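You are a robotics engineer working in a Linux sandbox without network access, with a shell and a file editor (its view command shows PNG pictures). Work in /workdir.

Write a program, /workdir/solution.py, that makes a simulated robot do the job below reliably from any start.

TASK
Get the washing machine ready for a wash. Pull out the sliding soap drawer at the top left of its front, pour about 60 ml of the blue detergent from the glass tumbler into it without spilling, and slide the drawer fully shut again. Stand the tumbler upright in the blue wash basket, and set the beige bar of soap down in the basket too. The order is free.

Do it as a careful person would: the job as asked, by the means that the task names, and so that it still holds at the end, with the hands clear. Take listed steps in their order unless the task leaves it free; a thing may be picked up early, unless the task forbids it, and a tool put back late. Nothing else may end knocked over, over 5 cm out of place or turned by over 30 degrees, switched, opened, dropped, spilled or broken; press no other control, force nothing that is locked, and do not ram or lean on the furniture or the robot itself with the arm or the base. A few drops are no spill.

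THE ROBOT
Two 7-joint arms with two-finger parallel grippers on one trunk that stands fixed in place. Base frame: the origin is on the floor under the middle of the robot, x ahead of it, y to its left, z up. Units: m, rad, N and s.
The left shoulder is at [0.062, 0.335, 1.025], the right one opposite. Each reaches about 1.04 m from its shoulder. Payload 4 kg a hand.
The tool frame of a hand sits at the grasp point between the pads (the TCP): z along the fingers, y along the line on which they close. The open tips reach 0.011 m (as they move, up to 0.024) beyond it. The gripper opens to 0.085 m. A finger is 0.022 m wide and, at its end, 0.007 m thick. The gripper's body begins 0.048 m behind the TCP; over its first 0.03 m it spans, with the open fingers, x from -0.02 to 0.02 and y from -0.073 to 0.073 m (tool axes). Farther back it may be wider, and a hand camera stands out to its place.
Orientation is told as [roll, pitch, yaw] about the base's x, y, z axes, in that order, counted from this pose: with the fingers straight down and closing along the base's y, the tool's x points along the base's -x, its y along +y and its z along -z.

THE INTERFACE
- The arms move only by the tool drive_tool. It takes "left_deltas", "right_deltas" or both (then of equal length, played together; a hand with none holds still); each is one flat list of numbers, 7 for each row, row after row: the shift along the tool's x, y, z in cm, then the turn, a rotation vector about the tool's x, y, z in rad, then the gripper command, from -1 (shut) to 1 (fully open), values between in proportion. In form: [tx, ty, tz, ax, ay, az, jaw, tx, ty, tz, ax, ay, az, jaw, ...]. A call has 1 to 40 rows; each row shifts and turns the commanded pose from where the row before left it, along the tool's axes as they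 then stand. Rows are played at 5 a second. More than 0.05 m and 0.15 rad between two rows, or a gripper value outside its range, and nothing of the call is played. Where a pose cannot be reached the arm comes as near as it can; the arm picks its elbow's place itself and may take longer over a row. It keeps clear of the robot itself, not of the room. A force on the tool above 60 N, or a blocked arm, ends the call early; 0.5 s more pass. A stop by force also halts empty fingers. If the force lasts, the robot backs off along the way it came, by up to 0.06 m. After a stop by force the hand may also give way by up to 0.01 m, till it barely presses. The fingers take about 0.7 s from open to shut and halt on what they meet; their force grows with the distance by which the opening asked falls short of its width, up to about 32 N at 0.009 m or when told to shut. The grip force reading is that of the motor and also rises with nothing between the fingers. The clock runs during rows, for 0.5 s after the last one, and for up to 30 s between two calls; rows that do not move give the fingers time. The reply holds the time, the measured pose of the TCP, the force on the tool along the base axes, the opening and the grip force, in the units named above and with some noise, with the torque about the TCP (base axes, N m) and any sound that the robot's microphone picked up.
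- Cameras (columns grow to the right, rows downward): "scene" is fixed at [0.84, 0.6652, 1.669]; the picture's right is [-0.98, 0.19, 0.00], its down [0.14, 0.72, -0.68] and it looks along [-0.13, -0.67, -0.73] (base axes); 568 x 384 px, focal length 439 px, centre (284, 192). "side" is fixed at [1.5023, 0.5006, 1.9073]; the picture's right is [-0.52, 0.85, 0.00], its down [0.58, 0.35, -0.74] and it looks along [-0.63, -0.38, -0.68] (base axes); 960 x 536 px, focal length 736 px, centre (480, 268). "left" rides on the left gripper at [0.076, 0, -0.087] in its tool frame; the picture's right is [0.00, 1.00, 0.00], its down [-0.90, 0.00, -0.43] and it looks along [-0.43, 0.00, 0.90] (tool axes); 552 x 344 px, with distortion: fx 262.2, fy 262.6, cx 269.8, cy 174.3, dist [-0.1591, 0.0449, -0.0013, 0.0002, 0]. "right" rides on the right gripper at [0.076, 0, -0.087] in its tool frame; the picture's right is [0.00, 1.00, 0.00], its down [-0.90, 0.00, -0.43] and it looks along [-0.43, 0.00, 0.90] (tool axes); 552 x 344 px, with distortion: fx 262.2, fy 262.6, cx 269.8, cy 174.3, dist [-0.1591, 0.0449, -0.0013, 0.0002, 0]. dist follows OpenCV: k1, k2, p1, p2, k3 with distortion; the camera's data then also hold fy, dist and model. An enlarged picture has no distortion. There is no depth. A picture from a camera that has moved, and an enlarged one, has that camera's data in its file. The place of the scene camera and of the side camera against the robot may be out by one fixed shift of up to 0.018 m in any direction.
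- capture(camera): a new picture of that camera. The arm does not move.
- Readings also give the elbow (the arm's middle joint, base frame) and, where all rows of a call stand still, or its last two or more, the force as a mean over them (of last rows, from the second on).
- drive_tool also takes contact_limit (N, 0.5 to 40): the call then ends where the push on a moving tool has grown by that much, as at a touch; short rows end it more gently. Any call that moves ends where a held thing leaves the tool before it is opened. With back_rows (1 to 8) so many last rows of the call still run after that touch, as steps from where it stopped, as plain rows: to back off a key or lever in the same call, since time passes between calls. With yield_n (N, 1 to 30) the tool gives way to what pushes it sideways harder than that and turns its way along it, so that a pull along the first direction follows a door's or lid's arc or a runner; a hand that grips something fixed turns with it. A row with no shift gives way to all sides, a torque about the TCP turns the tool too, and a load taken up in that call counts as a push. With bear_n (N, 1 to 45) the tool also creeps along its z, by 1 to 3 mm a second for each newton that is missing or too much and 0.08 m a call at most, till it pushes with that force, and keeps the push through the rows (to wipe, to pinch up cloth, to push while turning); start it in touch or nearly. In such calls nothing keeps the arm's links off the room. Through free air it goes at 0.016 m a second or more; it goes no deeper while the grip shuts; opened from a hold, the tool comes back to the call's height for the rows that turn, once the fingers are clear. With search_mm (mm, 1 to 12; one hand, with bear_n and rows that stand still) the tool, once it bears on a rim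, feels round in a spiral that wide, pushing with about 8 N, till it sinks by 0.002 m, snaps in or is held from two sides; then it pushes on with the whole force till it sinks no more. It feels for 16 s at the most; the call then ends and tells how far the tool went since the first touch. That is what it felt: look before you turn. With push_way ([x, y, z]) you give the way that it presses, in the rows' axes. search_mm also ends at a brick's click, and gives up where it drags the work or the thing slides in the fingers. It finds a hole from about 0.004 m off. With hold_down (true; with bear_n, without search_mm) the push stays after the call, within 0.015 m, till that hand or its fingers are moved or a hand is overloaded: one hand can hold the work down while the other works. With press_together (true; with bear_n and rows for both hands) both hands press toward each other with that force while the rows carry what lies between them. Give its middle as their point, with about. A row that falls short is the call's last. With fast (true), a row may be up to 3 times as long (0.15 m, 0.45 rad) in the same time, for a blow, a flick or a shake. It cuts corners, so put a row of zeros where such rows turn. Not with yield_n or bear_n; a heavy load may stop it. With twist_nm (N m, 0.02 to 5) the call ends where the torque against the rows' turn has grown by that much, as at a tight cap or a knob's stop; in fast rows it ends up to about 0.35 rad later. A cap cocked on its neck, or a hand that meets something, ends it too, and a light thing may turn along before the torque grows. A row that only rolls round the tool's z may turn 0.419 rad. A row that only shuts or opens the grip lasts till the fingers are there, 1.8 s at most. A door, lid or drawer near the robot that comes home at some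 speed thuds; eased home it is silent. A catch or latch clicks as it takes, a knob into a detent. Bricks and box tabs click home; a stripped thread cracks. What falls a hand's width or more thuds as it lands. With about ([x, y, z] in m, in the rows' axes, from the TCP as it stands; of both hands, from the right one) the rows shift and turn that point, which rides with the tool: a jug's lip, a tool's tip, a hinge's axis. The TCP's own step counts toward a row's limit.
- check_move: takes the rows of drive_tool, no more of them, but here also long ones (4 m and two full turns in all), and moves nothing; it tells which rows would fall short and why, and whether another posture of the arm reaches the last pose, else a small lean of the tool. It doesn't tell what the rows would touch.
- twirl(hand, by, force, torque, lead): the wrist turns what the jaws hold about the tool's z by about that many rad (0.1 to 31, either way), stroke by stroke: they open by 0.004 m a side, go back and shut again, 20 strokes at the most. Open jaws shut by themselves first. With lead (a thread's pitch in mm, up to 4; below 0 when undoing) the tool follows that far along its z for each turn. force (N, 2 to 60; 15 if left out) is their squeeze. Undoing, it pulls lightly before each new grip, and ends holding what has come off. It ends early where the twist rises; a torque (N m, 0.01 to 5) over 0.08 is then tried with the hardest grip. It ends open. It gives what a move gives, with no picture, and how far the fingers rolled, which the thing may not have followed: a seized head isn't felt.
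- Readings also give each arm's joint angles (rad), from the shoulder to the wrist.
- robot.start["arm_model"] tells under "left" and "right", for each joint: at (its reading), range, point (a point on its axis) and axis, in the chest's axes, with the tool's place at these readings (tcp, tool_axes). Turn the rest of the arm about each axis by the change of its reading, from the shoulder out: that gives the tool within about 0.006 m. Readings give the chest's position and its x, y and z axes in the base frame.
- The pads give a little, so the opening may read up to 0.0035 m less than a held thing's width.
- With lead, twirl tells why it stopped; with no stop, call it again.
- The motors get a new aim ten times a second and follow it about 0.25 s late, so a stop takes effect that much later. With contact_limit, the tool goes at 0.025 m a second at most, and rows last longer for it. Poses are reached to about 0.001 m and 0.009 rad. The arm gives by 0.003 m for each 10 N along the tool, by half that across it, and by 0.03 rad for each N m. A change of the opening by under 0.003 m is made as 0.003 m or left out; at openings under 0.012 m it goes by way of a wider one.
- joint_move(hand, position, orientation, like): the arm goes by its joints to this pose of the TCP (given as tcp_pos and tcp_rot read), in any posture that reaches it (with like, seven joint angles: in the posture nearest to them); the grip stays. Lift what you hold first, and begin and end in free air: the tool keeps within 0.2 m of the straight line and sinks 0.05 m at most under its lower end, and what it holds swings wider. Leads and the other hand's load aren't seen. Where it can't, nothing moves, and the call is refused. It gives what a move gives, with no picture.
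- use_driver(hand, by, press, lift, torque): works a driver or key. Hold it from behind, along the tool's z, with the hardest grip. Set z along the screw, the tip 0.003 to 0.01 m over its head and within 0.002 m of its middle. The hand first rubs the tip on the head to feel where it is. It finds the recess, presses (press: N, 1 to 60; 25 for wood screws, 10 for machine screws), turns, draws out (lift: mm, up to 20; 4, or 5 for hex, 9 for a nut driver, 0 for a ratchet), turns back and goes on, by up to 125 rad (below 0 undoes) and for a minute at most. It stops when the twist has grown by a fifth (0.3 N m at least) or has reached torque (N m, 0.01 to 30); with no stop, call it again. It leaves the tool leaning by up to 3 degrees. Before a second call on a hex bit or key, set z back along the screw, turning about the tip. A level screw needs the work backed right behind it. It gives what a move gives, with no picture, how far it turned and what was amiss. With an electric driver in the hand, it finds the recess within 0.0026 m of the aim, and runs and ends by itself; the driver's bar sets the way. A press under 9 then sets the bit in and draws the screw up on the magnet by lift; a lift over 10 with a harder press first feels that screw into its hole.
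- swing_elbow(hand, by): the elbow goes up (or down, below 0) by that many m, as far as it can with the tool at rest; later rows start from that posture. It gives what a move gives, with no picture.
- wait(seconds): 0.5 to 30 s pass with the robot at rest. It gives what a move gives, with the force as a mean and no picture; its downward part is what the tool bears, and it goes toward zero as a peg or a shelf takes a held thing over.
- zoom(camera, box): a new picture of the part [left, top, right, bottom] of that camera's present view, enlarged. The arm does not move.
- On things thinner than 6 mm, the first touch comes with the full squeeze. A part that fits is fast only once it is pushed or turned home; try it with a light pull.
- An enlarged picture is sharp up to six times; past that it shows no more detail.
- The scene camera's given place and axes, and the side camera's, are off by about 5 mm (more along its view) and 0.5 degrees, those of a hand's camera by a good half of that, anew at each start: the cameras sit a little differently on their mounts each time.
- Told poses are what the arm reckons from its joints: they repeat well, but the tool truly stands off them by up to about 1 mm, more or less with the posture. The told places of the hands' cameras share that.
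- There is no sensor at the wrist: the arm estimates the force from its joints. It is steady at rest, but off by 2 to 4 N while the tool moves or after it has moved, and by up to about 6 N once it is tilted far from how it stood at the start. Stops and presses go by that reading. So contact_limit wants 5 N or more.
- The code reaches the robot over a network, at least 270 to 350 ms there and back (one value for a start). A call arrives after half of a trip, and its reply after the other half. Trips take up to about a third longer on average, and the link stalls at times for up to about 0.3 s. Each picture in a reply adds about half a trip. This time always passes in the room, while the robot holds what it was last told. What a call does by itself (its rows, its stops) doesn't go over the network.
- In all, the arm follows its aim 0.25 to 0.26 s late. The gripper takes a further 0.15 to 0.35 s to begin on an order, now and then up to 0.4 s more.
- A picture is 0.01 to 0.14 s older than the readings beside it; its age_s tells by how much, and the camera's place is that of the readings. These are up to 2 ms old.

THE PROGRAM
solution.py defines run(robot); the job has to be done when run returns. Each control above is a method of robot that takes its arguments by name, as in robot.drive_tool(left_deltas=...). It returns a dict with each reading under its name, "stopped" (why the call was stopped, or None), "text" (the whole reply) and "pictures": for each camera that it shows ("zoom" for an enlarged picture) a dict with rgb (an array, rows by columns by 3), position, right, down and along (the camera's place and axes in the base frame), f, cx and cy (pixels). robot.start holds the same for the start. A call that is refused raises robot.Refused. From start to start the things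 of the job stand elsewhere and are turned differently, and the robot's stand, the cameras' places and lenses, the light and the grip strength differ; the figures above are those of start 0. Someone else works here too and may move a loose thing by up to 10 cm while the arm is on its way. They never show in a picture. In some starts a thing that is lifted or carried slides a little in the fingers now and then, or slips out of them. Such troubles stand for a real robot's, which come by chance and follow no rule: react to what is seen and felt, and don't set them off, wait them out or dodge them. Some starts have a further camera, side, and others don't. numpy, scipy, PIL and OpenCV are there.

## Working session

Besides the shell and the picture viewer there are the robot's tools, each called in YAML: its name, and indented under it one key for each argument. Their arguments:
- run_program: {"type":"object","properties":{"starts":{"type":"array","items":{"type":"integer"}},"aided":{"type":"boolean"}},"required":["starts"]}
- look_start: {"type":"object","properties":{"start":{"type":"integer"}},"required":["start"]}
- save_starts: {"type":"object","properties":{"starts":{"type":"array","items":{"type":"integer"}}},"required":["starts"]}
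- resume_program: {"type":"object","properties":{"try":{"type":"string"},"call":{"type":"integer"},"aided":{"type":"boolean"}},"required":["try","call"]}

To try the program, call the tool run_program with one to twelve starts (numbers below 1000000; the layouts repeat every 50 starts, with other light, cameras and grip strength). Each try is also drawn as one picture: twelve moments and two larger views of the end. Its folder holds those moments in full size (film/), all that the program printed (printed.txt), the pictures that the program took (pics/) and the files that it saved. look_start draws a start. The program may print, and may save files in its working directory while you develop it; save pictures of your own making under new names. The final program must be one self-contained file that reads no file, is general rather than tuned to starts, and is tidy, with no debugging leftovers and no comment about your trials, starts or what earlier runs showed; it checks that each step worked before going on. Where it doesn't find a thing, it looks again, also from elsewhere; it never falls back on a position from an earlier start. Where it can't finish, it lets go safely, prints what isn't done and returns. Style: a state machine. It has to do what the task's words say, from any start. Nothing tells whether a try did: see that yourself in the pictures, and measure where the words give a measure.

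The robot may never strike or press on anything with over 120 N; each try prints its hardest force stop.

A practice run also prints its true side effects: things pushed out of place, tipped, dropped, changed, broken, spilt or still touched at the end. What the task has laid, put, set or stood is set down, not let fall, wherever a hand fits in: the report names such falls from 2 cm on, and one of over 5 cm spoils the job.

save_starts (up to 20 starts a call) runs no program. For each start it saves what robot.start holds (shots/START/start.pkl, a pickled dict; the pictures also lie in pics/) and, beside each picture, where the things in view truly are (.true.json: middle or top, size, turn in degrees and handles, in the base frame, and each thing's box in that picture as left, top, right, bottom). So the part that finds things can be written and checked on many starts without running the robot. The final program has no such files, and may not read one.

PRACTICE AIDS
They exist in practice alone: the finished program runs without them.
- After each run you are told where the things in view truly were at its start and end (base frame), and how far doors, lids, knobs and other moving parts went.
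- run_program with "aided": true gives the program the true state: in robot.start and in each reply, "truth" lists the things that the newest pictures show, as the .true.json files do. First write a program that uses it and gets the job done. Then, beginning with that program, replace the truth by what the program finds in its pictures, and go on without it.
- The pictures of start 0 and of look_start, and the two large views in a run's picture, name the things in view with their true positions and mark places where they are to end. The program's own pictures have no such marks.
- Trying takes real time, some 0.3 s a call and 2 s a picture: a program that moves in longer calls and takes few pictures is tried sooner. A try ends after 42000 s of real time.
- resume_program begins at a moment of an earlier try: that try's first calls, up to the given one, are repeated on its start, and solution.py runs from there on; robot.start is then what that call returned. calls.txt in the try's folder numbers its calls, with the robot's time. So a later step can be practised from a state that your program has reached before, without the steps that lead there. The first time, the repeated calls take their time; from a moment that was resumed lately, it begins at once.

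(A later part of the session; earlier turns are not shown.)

run_program:
  starts: [116,99,101,102,103,105,106,108,110,111,112,113]

```text
start 116: the program ran to its end; ended at 373 s after 152 calls; force stops 0; side effects: none; picture: runs/023_start116/film.png
truly, at the start (base frame, m): washing machine soap drawer middle [0.836, 0.133, 0.77], slid to 0.0 (shut 0.0, open 0.2); detergent tumbler middle [0.897, 0.105, 0.895], turned -32.0 degrees; wash basket middle [0.972, -0.105, 0.905], turned -137.0 degrees; laundry soap middle [0.611, -0.127, 0.87], turned 78.0 degrees; washing machine start button middle [0.466, -0.119, 0.76], slid to -0.0 (shut 0.0, open 0.002); washing machine power button middle [0.54, -0.045, 0.76], slid to -0.0 (shut 0.0, open 0.002); red pepper middle [0.434, -0.366, 0.815], turned -135.0 degrees
truly, at the end (base frame, m): washing machine soap drawer middle [0.836, 0.133, 0.77], slid to -0.0 (shut 0.0, open 0.2); detergent tumbler middle [0.989, -0.165, 0.899], turned -38.0 degrees; wash basket middle [0.972, -0.105, 0.905], turned -137.0 degrees; laundry soap middle [0.988, -0.095, 0.874], turned 15.0 degrees; pepper roaster lid middle [0.323, -0.662, 0.938], turned to -0.0 degrees (shut 0.0, open 100.0); pepper roaster dial middle [0.228, -0.567, 0.838], turned to 0.0 degrees (shut 0.0, open 180.0); pepper roaster middle [0.345, -0.684, 0.861], turned -135.0 degrees; red pepper middle [0.434, -0.366, 0.815], turned -135.0 degrees
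truly, parts that move: washing machine soap drawer slides from 0 (shut) to 200 (open) mm: 0 at the start, 0 to 169.9 on the way, -0 at the end; washing machine start button slides from 0 (shut) to 2 (open) mm: -0 at the start, -0 to -0 on the way, -0 at the end; washing machine power button slides from 0 (shut) to 2 (open) mm: -0 at the start, -0 to -0 on the way, -0 at the end; pepper roaster lid turns from 0 (shut) to 100 (open) degrees: -0 at the start, -0 to -0 on the way, -0 at the end; pepper roaster dial turns from 0 (shut) to 180 (open) degrees: 0 at the start, 0 to 0 on the way, 0 at the end; washing machine program dial turns from 0 (shut) to 315 (open) degrees: -0 at the start, -0 to -0 on the way, -0 at the end; washing machine door turns from 0 (shut) to 130 (open) degrees: 0 at the start, 0 to 0 on the way, 0 at the end
97 ml in the tumbler, 0 ml poured
33 ml in the tumbler, 64 ml poured
== end #152 t=373 wall=2638

start 99: the program ran to its end; ended at 336 s after 137 calls; force stops 0; side effects: none; picture: runs/023_start99/film.png
truly, at the start (base frame, m): washing machine soap drawer middle [0.872, 0.169, 0.77], slid to 0.0 (shut 0.0, open 0.2); detergent tumbler middle [0.897, 0.105, 0.895], turned 48.0 degrees; wash basket middle [0.803, -0.269, 0.905], turned 142.0 degrees; laundry soap middle [0.639, -0.069, 0.87], turned -34.0 degrees; red pepper middle [0.47, -0.331, 0.815], turned -135.0 degrees
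truly, at the end (base frame, m): washing machine soap drawer middle [0.872, 0.169, 0.77], slid to -0.0 (shut 0.0, open 0.2); detergent tumbler middle [0.863, -0.297, 0.899], turned -67.0 degrees; wash basket middle [0.803, -0.269, 0.905], turned 142.0 degrees; laundry soap middle [0.758, -0.258, 0.874], turned -5.0 degrees; pepper roaster lid middle [0.358, -0.627, 0.938], turned to -0.0 degrees (shut 0.0, open 100.0); pepper roaster dial middle [0.263, -0.532, 0.838], turned to 0.0 degrees (shut 0.0, open 180.0); pepper roaster middle [0.38, -0.649, 0.861], turned -135.0 degrees; red pepper middle [0.47, -0.331, 0.815], turned -135.0 degrees
truly, parts that move: washing machine soap drawer slides from 0 (shut) to 200 (open) mm: 0 at the start, 0 to 168.5 on the way, -0 at the end; pepper roaster lid turns from 0 (shut) to 100 (open) degrees: -0 at the start, -0 to -0 on the way, -0 at the end; pepper roaster dial turns from 0 (shut) to 180 (open) degrees: 0 at the start, 0 to 0 on the way, 0 at the end; washing machine program dial turns from 0 (shut) to 315 (open) degrees: -0 at the start, -0 to -0 on the way, -0 at the end; washing machine power button slides from 0 (shut) to 2 (open) mm: -0 at the start, -0 to -0 on the way, -0 at the end; washing machine door turns from 0 (shut) to 130 (open) degrees: 0 at the start, 0 to 0 on the way, 0 at the end; washing machine start button slides from 0 (shut) to 2 (open) mm: -0 at the start, -0 to -0 on the way, -0 at the end
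93 ml in the tumbler, 0 ml poured
34 ml in the tumbler, 59 ml poured
== end #137 t=336 wall=2412

start 101: the program ran to its end; ended at 628 s after 264 calls; force stops 0; side effects: detergent glass tipped; spilled 21 ml or g; something was spilt; picture: runs/023_start101/film.png
truly, at the start (base frame, m): washing machine soap drawer middle [0.647, 0.136, 0.77], slid to 0.0 (shut 0.0, open 0.2); detergent tumbler middle [0.693, 0.14, 0.895], turned -20.0 degrees; wash basket middle [0.975, 0.104, 0.905], turned -101.0 degrees; laundry soap middle [0.667, -0.218, 0.87], turned 103.0 degrees; washing machine program dial middle [0.556, -0.045, 0.776], turned to -0.0 degrees (shut 0.0, open 315.0); washing machine power button middle [0.564, -0.2, 0.76], slid to -0.0 (shut 0.0, open 0.002); washing machine start button middle [0.564, -0.305, 0.76], slid to -0.0 (shut 0.0, open 0.002)
truly, at the end (base frame, m): washing machine soap drawer middle [0.647, 0.136, 0.77], slid to 0.0 (shut 0.0, open 0.2); detergent tumbler middle [0.666, 0.104, 0.878], turned -13.0 degrees; wash basket middle [0.975, 0.104, 0.905], turned -101.0 degrees; laundry soap middle [1.031, 0.156, 0.874], turned 170.0 degrees
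truly, parts that move: washing machine soap drawer slides from 0 (shut) to 200 (open) mm: 0 at the start, 0 to 170.5 on the way, 0 at the end; washing machine program dial turns from 0 (shut) to 315 (open) degrees: -0 at the start, -0 to -0 on the way, -0 at the end; washing machine power button slides from 0 (shut) to 2 (open) mm: -0 at the start, -0 to -0 on the way, -0 at the end; washing machine start button slides from 0 (shut) to 2 (open) mm: -0 at the start, -0 to -0 on the way, -0 at the end; boiler tap turns from 0 (shut) to 90 (open) degrees: 0 at the start, 0 to 0 on the way, 0 at the end; cold tap turns from 0 (shut) to 85 (open) degrees: 0 at the start, 0 to 0 on the way, 0 at the end; tap spout turns from 0 (shut) to 60 (open) degrees: 0 at the start, 0 to 0 on the way, 0 at the end; washing machine door turns from 0 (shut) to 130 (open) degrees: 0 at the start, 0 to 0 on the way, 0 at the end
97 ml in the tumbler, 0 ml poured
36 ml in the tumbler, 61 ml poured
   #126 t=322 stop: stopped in row 8 (left hand): the held thing left the tool; the comman F=[-1.3, -0.6, -1.6]
take_for_basket: the tumbler has slipped from the fingers
find_things: not to be found: tumbler
find_things: not to be found: tumbler
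find_things: not to be found: tumbler
find_things: not to be found: tumbler
find_things: not to be found: tumbler
Not done: the tumbler does not stand in the basket
== end #264 t=628 wall=2984

start 102: the program ran to its end; ended at 365 s after 142 calls; force stops 0; side effects: none; picture: runs/023_start102/film.png
truly, at the start (base frame, m): washing machine soap drawer middle [0.836, 0.133, 0.77], slid to 0.0 (shut 0.0, open 0.2); detergent tumbler middle [0.834, 0.091, 0.895], turned 151.0 degrees; wash basket middle [0.829, -0.245, 0.905], turned 23.0 degrees; laundry soap middle [0.587, -0.11, 0.87], turned 136.0 degrees; washing machine start button middle [0.466, -0.119, 0.76], slid to -0.0 (shut 0.0, open 0.002); washing machine program dial middle [0.644, 0.07, 0.776], turned to -0.0 degrees (shut 0.0, open 315.0); washing machine power button middle [0.54, -0.045, 0.76], slid to -0.0 (shut 0.0, open 0.002); red pepper middle [0.434, -0.366, 0.815], turned -135.0 degrees
truly, at the end (base frame, m): washing machine soap drawer middle [0.836, 0.133, 0.77], slid to -0.0 (shut 0.0, open 0.2); detergent tumbler middle [0.927, -0.246, 0.899], turned 134.0 degrees; wash basket middle [0.83, -0.245, 0.905], turned 23.0 degrees; laundry soap middle [0.818, -0.281, 0.874], turned 174.0 degrees; pepper roaster lid middle [0.323, -0.662, 0.938], turned to -0.0 degrees (shut 0.0, open 100.0); pepper roaster dial middle [0.228, -0.567, 0.838], turned to 0.0 degrees (shut 0.0, open 180.0); pepper roaster middle [0.345, -0.684, 0.861], turned -135.0 degrees; red pepper middle [0.434, -0.366, 0.815], turned -135.0 degrees
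truly, parts that move: washing machine soap drawer slides from 0 (shut) to 200 (open) mm: 0 at the start, 0 to 169.9 on the way, -0 at the end; washing machine start button slides from 0 (shut) to 2 (open) mm: -0 at the start, -0 to -0 on the way, -0 at the end; washing machine program dial turns from 0 (shut) to 315 (open) degrees: -0 at the start, -0 to -0 on the way, -0 at the end; washing machine power button slides from 0 (shut) to 2 (open) mm: -0 at the start, -0 to -0 on the way, -0 at the end; pepper roaster lid turns from 0 (shut) to 100 (open) degrees: -0 at the start, -0 to -0 on the way, -0 at the end; pepper roaster dial turns from 0 (shut) to 180 (open) degrees: 0 at the start, 0 to 0 on the way, 0 at the end; washing machine door turns from 0 (shut) to 130 (open) degrees: 0 at the start, 0 to 0 on the way, 0 at the end
111 ml in the tumbler, 0 ml poured
50 ml in the tumbler, 61 ml poured
== end #142 t=364 wall=2468

start 103: the program ran to its end; ended at 461 s after 182 calls; force stops 0; side effects: none; picture: runs/023_start103/film.png
truly, at the start (base frame, m): washing machine soap drawer middle [0.872, 0.098, 0.77], slid to 0.0 (shut 0.0, open 0.2); detergent tumbler middle [0.894, 0.071, 0.895], turned -66.0 degrees; wash basket middle [0.924, -0.225, 0.905], turned -149.0 degrees; laundry soap middle [0.616, -0.157, 0.87], turned -124.0 degrees; washing machine start button middle [0.501, -0.154, 0.76], slid to -0.0 (shut 0.0, open 0.002)
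truly, at the end (base frame, m): washing machine soap drawer middle [0.872, 0.098, 0.77], slid to -0.0 (shut 0.0, open 0.2); detergent tumbler middle [1.001, -0.177, 0.899], turned -81.0 degrees; wash basket middle [0.924, -0.225, 0.905], turned -149.0 degrees; laundry soap middle [0.9, -0.269, 0.874], turned 165.0 degrees; pepper roaster lid middle [0.358, -0.697, 0.938], turned to -0.0 degrees (shut 0.0, open 100.0); pepper roaster dial middle [0.263, -0.602, 0.838], turned to 0.0 degrees (shut 0.0, open 180.0); pepper roaster middle [0.381, -0.72, 0.861], turned -135.0 degrees
truly, parts that move: washing machine soap drawer slides from 0 (shut) to 200 (open) mm: 0 at the start, 0 to 169.2 on the way, -0 at the end; washing machine start button slides from 0 (shut) to 2 (open) mm: -0 at the start, -0 to -0 on the way, -0 at the end; pepper roaster lid turns from 0 (shut) to 100 (open) degrees: -0 at the start, -0 to -0 on the way, -0 at the end; pepper roaster dial turns from 0 (shut) to 180 (open) degrees: 0 at the start, 0 to 0 on the way, 0 at the end; washing machine program dial turns from 0 (shut) to 315 (open) degrees: -0 at the start, -0 to -0 on the way, -0 at the end; washing machine power button slides from 0 (shut) to 2 (open) mm: -0 at the start, -0 to -0 on the way, -0 at the end; washing machine door turns from 0 (shut) to 130 (open) degrees: 0 at the start, 0 to 0 on the way, 0 at the end
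102 ml in the tumbler, 0 ml poured
49 ml in the tumbler, 53 ml poured
46 ml in the tumbler, 56 ml poured
== end #182 t=461 wall=2821

start 105: the program ran to its end; ended at 381 s after 153 calls; force stops 0; side effects: none; picture: runs/023_start105/film.png
truly, at the start (base frame, m): washing machine soap drawer middle [0.597, 0.186, 0.77], slid to 0.0 (shut 0.0, open 0.2); detergent tumbler middle [0.64, 0.175, 0.895], turned -99.0 degrees; wash basket middle [0.887, 0.132, 0.905], turned -9.0 degrees; laundry soap middle [0.596, -0.143, 0.87], turned -132.0 degrees; washing machine program dial middle [0.506, 0.005, 0.776], turned to -0.0 degrees (shut 0.0, open 315.0); washing machine power button middle [0.514, -0.15, 0.76], slid to -0.0 (shut 0.0, open 0.002); washing machine start button middle [0.514, -0.255, 0.76], slid to -0.0 (shut 0.0, open 0.002)
truly, at the end (base frame, m): washing machine soap drawer middle [0.597, 0.186, 0.77], slid to -0.0 (shut 0.0, open 0.2); detergent tumbler middle [0.957, 0.136, 0.899], turned -79.0 degrees; wash basket middle [0.887, 0.132, 0.905], turned -9.0 degrees; laundry soap middle [0.858, 0.14, 0.874], turned -150.0 degrees
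truly, parts that move: washing machine soap drawer slides from 0 (shut) to 200 (open) mm: 0 at the start, 0 to 170.9 on the way, -0 at the end; washing machine program dial turns from 0 (shut) to 315 (open) degrees: -0 at the start, -0 to -0 on the way, -0 at the end; washing machine power button slides from 0 (shut) to 2 (open) mm: -0 at the start, -0 to -0 on the way, -0 at the end; washing machine start button slides from 0 (shut) to 2 (open) mm: -0 at the start, -0 to -0 on the way, -0 at the end; boiler tap turns from 0 (shut) to 90 (open) degrees: 0 at the start, 0 to 0 on the way, 0 at the end; pepper roaster lid turns from 0 (shut) to 100 (open) degrees: -0 at the start, -0 to -0 on the way, -0 at the end; pepper roaster dial turns from 0 (shut) to 180 (open) degrees: 0 at the start, 0 to 0 on the way, 0 at the end; washing machine door turns from 0 (shut) to 130 (open) degrees: 0 at the start, 0 to 0 on the way, 0 at the end
122 ml in the tumbler, 0 ml poured
60 ml in the tumbler, 62 ml poured
== end #153 t=381 wall=2571

start 106: the program ran to its end; ended at 364 s after 146 calls; force stops 0; side effects: none; picture: runs/023_start106/film.png
truly, at the start (base frame, m): washing machine soap drawer middle [0.836, 0.133, 0.77], slid to 0.0 (shut 0.0, open 0.2); detergent tumbler middle [0.845, 0.09, 0.895], turned -151.0 degrees; wash basket middle [0.832, -0.32, 0.905], turned -130.0 degrees; laundry soap middle [0.57, -0.074, 0.87], turned -23.0 degrees; washing machine start button middle [0.466, -0.119, 0.76], slid to -0.0 (shut 0.0, open 0.002); red pepper middle [0.434, -0.366, 0.815], turned -135.0 degrees; washing machine power button middle [0.54, -0.045, 0.76], slid to -0.0 (shut 0.0, open 0.002); washing machine program dial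 middle [0.644, 0.07, 0.776], turned to -0.0 degrees (shut 0.0, open 315.0)
truly, at the end (base frame, m): washing machine soap drawer middle [0.836, 0.133, 0.77], slid to -0.0 (shut 0.0, open 0.2); detergent tumbler middle [0.931, -0.285, 0.899], turned 178.0 degrees; wash basket middle [0.832, -0.32, 0.905], turned -130.0 degrees; laundry soap middle [0.831, -0.365, 0.874], turned -25.0 degrees; pepper roaster lid middle [0.323, -0.662, 0.938], turned to -0.0 degrees (shut 0.0, open 100.0); pepper roaster dial middle [0.228, -0.567, 0.838], turned to 0.0 degrees (shut 0.0, open 180.0); pepper roaster middle [0.345, -0.684, 0.861], turned -135.0 degrees; red pepper middle [0.434, -0.366, 0.815], turned -135.0 degrees
truly, parts that move: washing machine soap drawer slides from 0 (shut) to 200 (open) mm: 0 at the start, 0 to 168.8 on the way, -0 at the end; washing machine start button slides from 0 (shut) to 2 (open) mm: -0 at the start, -0 to -0 on the way, -0 at the end; washing machine power button slides from 0 (shut) to 2 (open) mm: -0 at the start, -0 to -0 on the way, -0 at the end; washing machine program dial turns from 0 (shut) to 315 (open) degrees: -0 at the start, -0 to -0 on the way, -0 at the end; pepper roaster lid turns from 0 (shut) to 100 (open) degrees: -0 at the start, -0 to -0 on the way, -0 at the end; pepper roaster dial turns from 0 (shut) to 180 (open) degrees: 0 at the start, 0 to 0 on the way, 0 at the end; washing machine door turns from 0 (shut) to 130 (open) degrees: 0 at the start, 0 to 0 on the way, 0 at the end
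97 ml in the tumbler, 0 ml poured
35 ml in the tumbler, 61 ml poured
== end #146 t=364 wall=2398

start 108: the program ran to its end; ended at 377 s after 146 calls; force stops 0; side effects: none; picture: runs/023_start108/film.png
truly, at the start (base frame, m): washing machine soap drawer middle [0.836, 0.133, 0.77], slid to 0.0 (shut 0.0, open 0.2); detergent tumbler middle [0.849, 0.11, 0.895], turned 7.0 degrees; wash basket middle [0.817, -0.245, 0.905], turned 76.0 degrees; laundry soap middle [0.569, -0.113, 0.87], turned 126.0 degrees
truly, at the end (base frame, m): washing machine soap drawer middle [0.836, 0.133, 0.77], slid to -0.0 (shut 0.0, open 0.2); detergent tumbler middle [0.859, -0.207, 0.899], turned 36.0 degrees; wash basket middle [0.817, -0.245, 0.905], turned 76.0 degrees; laundry soap middle [0.836, -0.292, 0.874], turned 175.0 degrees; pepper roaster lid middle [0.323, -0.662, 0.938], turned to -0.0 degrees (shut 0.0, open 100.0); pepper roaster dial middle [0.228, -0.567, 0.838], turned to 0.0 degrees (shut 0.0, open 180.0); pepper roaster middle [0.345, -0.684, 0.861], turned -135.0 degrees; red pepper middle [0.434, -0.366, 0.815], turned -135.0 degrees
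truly, parts that move: washing machine soap drawer slides from 0 (shut) to 200 (open) mm: 0 at the start, 0 to 169.7 on the way, -0 at the end; pepper roaster lid turns from 0 (shut) to 100 (open) degrees: -0 at the start, -0 to -0 on the way, -0 at the end; pepper roaster dial turns from 0 (shut) to 180 (open) degrees: 0 at the start, 0 to 0 on the way, 0 at the end; washing machine program dial turns from 0 (shut) to 315 (open) degrees: -0 at the start, -0 to -0 on the way, -0 at the end; washing machine start button slides from 0 (shut) to 2 (open) mm: -0 at the start, -0 to -0 on the way, -0 at the end; washing machine power button slides from 0 (shut) to 2 (open) mm: -0 at the start, -0 to -0 on the way, -0 at the end; washing machine door turns from 0 (shut) to 130 (open) degrees: 0 at the start, 0 to 0 on the way, 0 at the end
113 ml in the tumbler, 0 ml poured
51 ml in the tumbler, 61 ml poured
== end #146 t=377 wall=2518

start 110: the program ran to its end; ended at 385 s after 151 calls; force stops 0; side effects: none; picture: runs/023_start110/film.png
truly, at the start (base frame, m): washing machine soap drawer middle [0.836, 0.133, 0.77], slid to 0.0 (shut 0.0, open 0.2); detergent tumbler middle [0.848, 0.094, 0.895], turned 33.0 degrees; wash basket middle [0.874, -0.255, 0.905], turned 20.0 degrees; laundry soap middle [0.588, -0.132, 0.87], turned -96.0 degrees; washing machine start button middle [0.466, -0.119, 0.76], slid to -0.0 (shut 0.0, open 0.002); red pepper middle [0.434, -0.366, 0.815], turned -135.0 degrees; washing machine power button middle [0.54, -0.045, 0.76], slid to -0.0 (shut 0.0, open 0.002); washing machine program dial middle [0.644, 0.07, 0.776], turned to -0.0 degrees (shut 0.0, open 315.0)
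truly, at the end (base frame, m): washing machine soap drawer middle [0.836, 0.133, 0.77], slid to -0.0 (shut 0.0, open 0.2); detergent tumbler middle [0.904, -0.302, 0.899], turned 22.0 degrees; wash basket middle [0.874, -0.255, 0.905], turned 20.0 degrees; laundry soap middle [0.871, -0.228, 0.874], turned -145.0 degrees; pepper roaster lid middle [0.323, -0.662, 0.938], turned to -0.0 degrees (shut 0.0, open 100.0); pepper roaster dial middle [0.228, -0.567, 0.838], turned to 0.0 degrees (shut 0.0, open 180.0); pepper roaster middle [0.345, -0.684, 0.861], turned -135.0 degrees; red pepper middle [0.434, -0.366, 0.815], turned -135.0 degrees
truly, parts that move: washing machine soap drawer slides from 0 (shut) to 200 (open) mm: 0 at the start, 0 to 169.5 on the way, -0 at the end; washing machine start button slides from 0 (shut) to 2 (open) mm: -0 at the start, -0 to -0 on the way, -0 at the end; washing machine power button slides from 0 (shut) to 2 (open) mm: -0 at the start, -0 to -0 on the way, -0 at the end; washing machine program dial turns from 0 (shut) to 315 (open) degrees: -0 at the start, -0 to -0 on the way, -0 at the end; pepper roaster lid turns from 0 (shut) to 100 (open) degrees: -0 at the start, -0 to -0 on the way, -0 at the end; pepper roaster dial turns from 0 (shut) to 180 (open) degrees: 0 at the start, 0 to 0 on the way, 0 at the end; washing machine door turns from 0 (shut) to 130 (open) degrees: 0 at the start, 0 to 0 on the way, 0 at the end
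110 ml in the tumbler, 0 ml poured
49 ml in the tumbler, 61 ml poured
== end #151 t=384 wall=2530

start 111: the program ran to its end; ended at 388 s after 155 calls; force stops 0; side effects: none; picture: runs/023_start111/film.png
truly, at the start (base frame, m): washing machine soap drawer middle [0.836, 0.134, 0.77], slid to 0.0 (shut 0.0, open 0.2); detergent tumbler middle [0.864, 0.122, 0.895], turned -44.0 degrees; wash basket middle [0.955, -0.109, 0.905], turned 39.0 degrees; laundry soap middle [0.59, -0.131, 0.87], turned 103.0 degrees; red pepper middle [0.434, -0.366, 0.815], turned -135.0 degrees; washing machine start button middle [0.466, -0.119, 0.76], slid to -0.0 (shut 0.0, open 0.002); washing machine power button middle [0.54, -0.045, 0.76], slid to -0.0 (shut 0.0, open 0.002)
truly, at the end (base frame, m): washing machine soap drawer middle [0.836, 0.134, 0.77], slid to -0.0 (shut 0.0, open 0.2); detergent tumbler middle [0.992, -0.081, 0.899], turned -59.0 degrees; wash basket middle [0.956, -0.109, 0.905], turned 39.0 degrees; laundry soap middle [0.957, -0.15, 0.874], turned -5.0 degrees; pepper roaster lid middle [0.323, -0.662, 0.938], turned to -0.0 degrees (shut 0.0, open 100.0); pepper roaster dial middle [0.228, -0.567, 0.838], turned to 0.0 degrees (shut 0.0, open 180.0); pepper roaster middle [0.345, -0.684, 0.861], turned -135.0 degrees; red pepper middle [0.434, -0.366, 0.815], turned -135.0 degrees
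truly, parts that move: washing machine soap drawer slides from 0 (shut) to 200 (open) mm: 0 at the start, 0 to 169.3 on the way, -0 at the end; washing machine start button slides from 0 (shut) to 2 (open) mm: -0 at the start, -0 to -0 on the way, -0 at the end; washing machine power button slides from 0 (shut) to 2 (open) mm: -0 at the start, -0 to -0 on the way, -0 at the end; pepper roaster lid turns from 0 (shut) to 100 (open) degrees: -0 at the start, -0 to -0 on the way, -0 at the end; pepper roaster dial turns from 0 (shut) to 180 (open) degrees: 0 at the start, 0 to 0 on the way, 0 at the end; washing machine program dial turns from 0 (shut) to 315 (open) degrees: -0 at the start, -0 to -0 on the way, -0 at the end; washing machine door turns from 0 (shut) to 130 (open) degrees: 0 at the start, 0 to 0 on the way, 0 at the end
118 ml in the tumbler, 0 ml poured
59 ml in the tumbler, 59 ml poured
== end #155 t=388 wall=2543

start 112: the program ran to its end; ended at 372 s after 145 calls; force stops 0; side effects: none; picture: runs/023_start112/film.png
truly, at the start (base frame, m): washing machine soap drawer middle [0.836, 0.134, 0.77], slid to 0.0 (shut 0.0, open 0.2); detergent tumbler middle [0.888, 0.077, 0.895], turned -145.0 degrees; wash basket middle [0.802, -0.283, 0.905], turned 128.0 degrees; laundry soap middle [0.587, -0.106, 0.87], turned 5.0 degrees; red pepper middle [0.434, -0.366, 0.815], turned -135.0 degrees; washing machine start button middle [0.466, -0.119, 0.76], slid to -0.0 (shut 0.0, open 0.002); washing machine power button middle [0.54, -0.045, 0.76], slid to -0.0 (shut 0.0, open 0.002)
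truly, at the end (base frame, m): washing machine soap drawer middle [0.836, 0.134, 0.77], slid to 0.0 (shut 0.0, open 0.2); detergent tumbler middle [0.86, -0.293, 0.899], turned -171.0 degrees; wash basket middle [0.802, -0.283, 0.905], turned 128.0 degrees; laundry soap middle [0.766, -0.257, 0.874], turned -4.0 degrees; pepper roaster lid middle [0.323, -0.662, 0.938], turned to -0.0 degrees (shut 0.0, open 100.0); pepper roaster dial middle [0.228, -0.567, 0.838], turned to 0.0 degrees (shut 0.0, open 180.0); pepper roaster middle [0.345, -0.684, 0.861], turned -135.0 degrees; red pepper middle [0.434, -0.366, 0.815], turned -135.0 degrees
truly, parts that move: washing machine soap drawer slides from 0 (shut) to 200 (open) mm: 0 at the start, 0 to 170 on the way, 0 at the end; washing machine start button slides from 0 (shut) to 2 (open) mm: -0 at the start, -0 to -0 on the way, -0 at the end; washing machine power button slides from 0 (shut) to 2 (open) mm: -0 at the start, -0 to -0 on the way, -0 at the end; pepper roaster lid turns from 0 (shut) to 100 (open) degrees: -0 at the start, -0 to -0 on the way, -0 at the end; pepper roaster dial turns from 0 (shut) to 180 (open) degrees: 0 at the start, 0 to 0 on the way, 0 at the end; washing machine program dial turns from 0 (shut) to 315 (open) degrees: -0 at the start, -0 to -0 on the way, -0 at the end; washing machine door turns from 0 (shut) to 130 (open) degrees: 0 at the start, 0 to 0 on the way, 0 at the end
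111 ml in the tumbler, 0 ml poured
51 ml in the tumbler, 60 ml poured
== end #145 t=372 wall=2576

start 113: the program ran to its end; ended at 360 s after 143 calls; force stops 0; side effects: none; picture: runs/023_start113/film.png
truly, at the start (base frame, m): washing machine soap drawer middle [0.836, 0.133, 0.77], slid to 0.0 (shut 0.0, open 0.2); detergent tumbler middle [0.885, 0.078, 0.895], turned -132.0 degrees; wash basket middle [0.864, -0.27, 0.905], turned -132.0 degrees; laundry soap middle [0.598, -0.125, 0.87], turned -32.0 degrees; washing machine start button middle [0.466, -0.119, 0.76], slid to -0.0 (shut 0.0, open 0.002); red pepper middle [0.434, -0.366, 0.815], turned -135.0 degrees; washing machine power button middle [0.54, -0.045, 0.76], slid to -0.0 (shut 0.0, open 0.002); washing machine program dial middle [0.644, 0.07, 0.776], turned to -0.0 degrees (shut 0.0, open 315.0)
truly, at the end (base frame, m): washing machine soap drawer middle [0.836, 0.133, 0.77], slid to -0.0 (shut 0.0, open 0.2); detergent tumbler middle [0.952, -0.251, 0.899], turned -174.0 degrees; wash basket middle [0.864, -0.27, 0.905], turned -132.0 degrees; laundry soap middle [0.86, -0.322, 0.874], turned -5.0 degrees; pepper roaster lid middle [0.323, -0.662, 0.938], turned to -0.0 degrees (shut 0.0, open 100.0); pepper roaster dial middle [0.228, -0.567, 0.838], turned to 0.0 degrees (shut 0.0, open 180.0); pepper roaster middle [0.345, -0.684, 0.861], turned -135.0 degrees; red pepper middle [0.434, -0.366, 0.815], turned -135.0 degrees
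truly, parts that move: washing machine soap drawer slides from 0 (shut) to 200 (open) mm: 0 at the start, 0 to 169.9 on the way, -0 at the end; washing machine start button slides from 0 (shut) to 2 (open) mm: -0 at the start, -0 to -0 on the way, -0 at the end; washing machine power button slides from 0 (shut) to 2 (open) mm: -0 at the start, -0 to -0 on the way, -0 at the end; washing machine program dial turns from 0 (shut) to 315 (open) degrees: -0 at the start, -0 to -0 on the way, -0 at the end; pepper roaster lid turns from 0 (shut) to 100 (open) degrees: -0 at the start, -0 to -0 on the way, -0 at the end; pepper roaster dial turns from 0 (shut) to 180 (open) degrees: 0 at the start, 0 to 0 on the way, 0 at the end; washing machine door turns from 0 (shut) to 130 (open) degrees: 0 at the start, 0 to 0 on the way, 0 at the end
117 ml in the tumbler, 0 ml poured
57 ml in the tumbler, 59 ml poured
== end #143 t=359 wall=2532
```

```bash
cd /workdir; ls; ls runs | tail -15; wc -l src/*.py; cat build.sh
```

```text
__pycache__
build.sh
dev
pics
runs
shots
solution.py
src
start0
022_start146
022_start97
022_start99
023_start101
023_start102
023_start103
023_start105
023_start106
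023_start108
023_start110
023_start111
023_start112
023_start113
023_start116
023_start99
   155 src/p0_head.py
   459 src/p1_arm.py
   463 src/p2_vision.py
   322 src/p3_ways.py
   597 src/p4_job.py
    70 src/p9_dev.py
  2066 total
#!/bin/bash
cd /workdir/src
case $1 in
 dev) cat p0_head.py p1_arm.py p2_vision.py p3_ways.py p4_job.py p9_dev.py > ../solution.py;;
 final) cat p0_head.py p1_arm.py p2_vision.py p3_ways.py p4_job.py | grep -v DEBUG > ../solution.py;;
esac
python -m py_compile ../solution.py && wc -l ../solution.py
```

```bash
cd /workdir; ls runs/023_start101; cat runs/023_start101/printed.txt | tail -40; tail -30 runs/023_start101/detail.txt
```

```text
calls.txt
detail.txt
film
film.png
log.pkl
pics
printed.txt
solution.py
97 ml in the tumbler, 0 ml poured
36 ml in the tumbler, 61 ml poured
   #126 t=322 stop: stopped in row 8 (left hand): the held thing left the tool; the comman F=[-1.3, -0.6, -1.6]
take_for_basket: the tumbler has slipped from the fingers
find_things: not to be found: tumbler
find_things: not to be found: tumbler
find_things: not to be found: tumbler
find_things: not to be found: tumbler
find_things: not to be found: tumbler
Not done: the tumbler does not stand in the basket
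== end #264 t=628 wall=2984
== #213 t=512 wall=2827 recover
== #214 t=515 wall=2829 find_things
   #215 basket [0.982 0.106] 79 moved 9 [ 61. 100.  82.  -1.]
   #216 tumbler none [ 0.    0.    0.13  0.42 -4.87]
   plan left cost 9.4 hd -30 dip 45
   #219 tumbler none [0.01 0.01 0.19 0.42 0.38]
   plan right cost 9.4 hd 45 dip 45
   #226 tumbler none [-0.04  0.    0.08  0.73  4.5 ]
   plan left cost 10.5 hd -60 dip 35
   #232 tumbler none [ 0.02  0.    0.26  0.27 -9.5 ]
   plan right cost 11.2 hd 60 dip 45
   #238 tumbler none [  0.23   0.19   0.18   0.74 -27.87]
find_things: not to be found: tumbler
== #238 t=567 wall=2903 recover
== #239 t=570 wall=2905 find_things
   #240 basket [0.974 0.11 ] 80 moved 12 [55. 73. 83.  6.]
   #241 tumbler none [  0.21   0.19   0.17   0.74 -15.25]
   plan left cost 12.0 hd 15 dip 35
   #247 tumbler none [0.05 0.05 4.13]
   plan left cost 12.8 hd -45 dip 45
   #251 tumbler none [ 0.01  0.01  0.1   0.56 -7.87]
   plan left cost 13.4 hd -30 dip 45
   #254 tumbler none [ 0.09  0.05  0.34  0.54 -5.12]
   plan right cost 13.6 hd 60 dip 35
   #261 tumbler none [-0.    0.    0.29  0.86  3.87]
find_things: not to be found: tumbler
== #261 t=618 wall=2974 recover
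== #262 t=622 wall=2976 finish
Not done: the tumbler does not stand in the basket
== end #264 t=628 wall=2984
```

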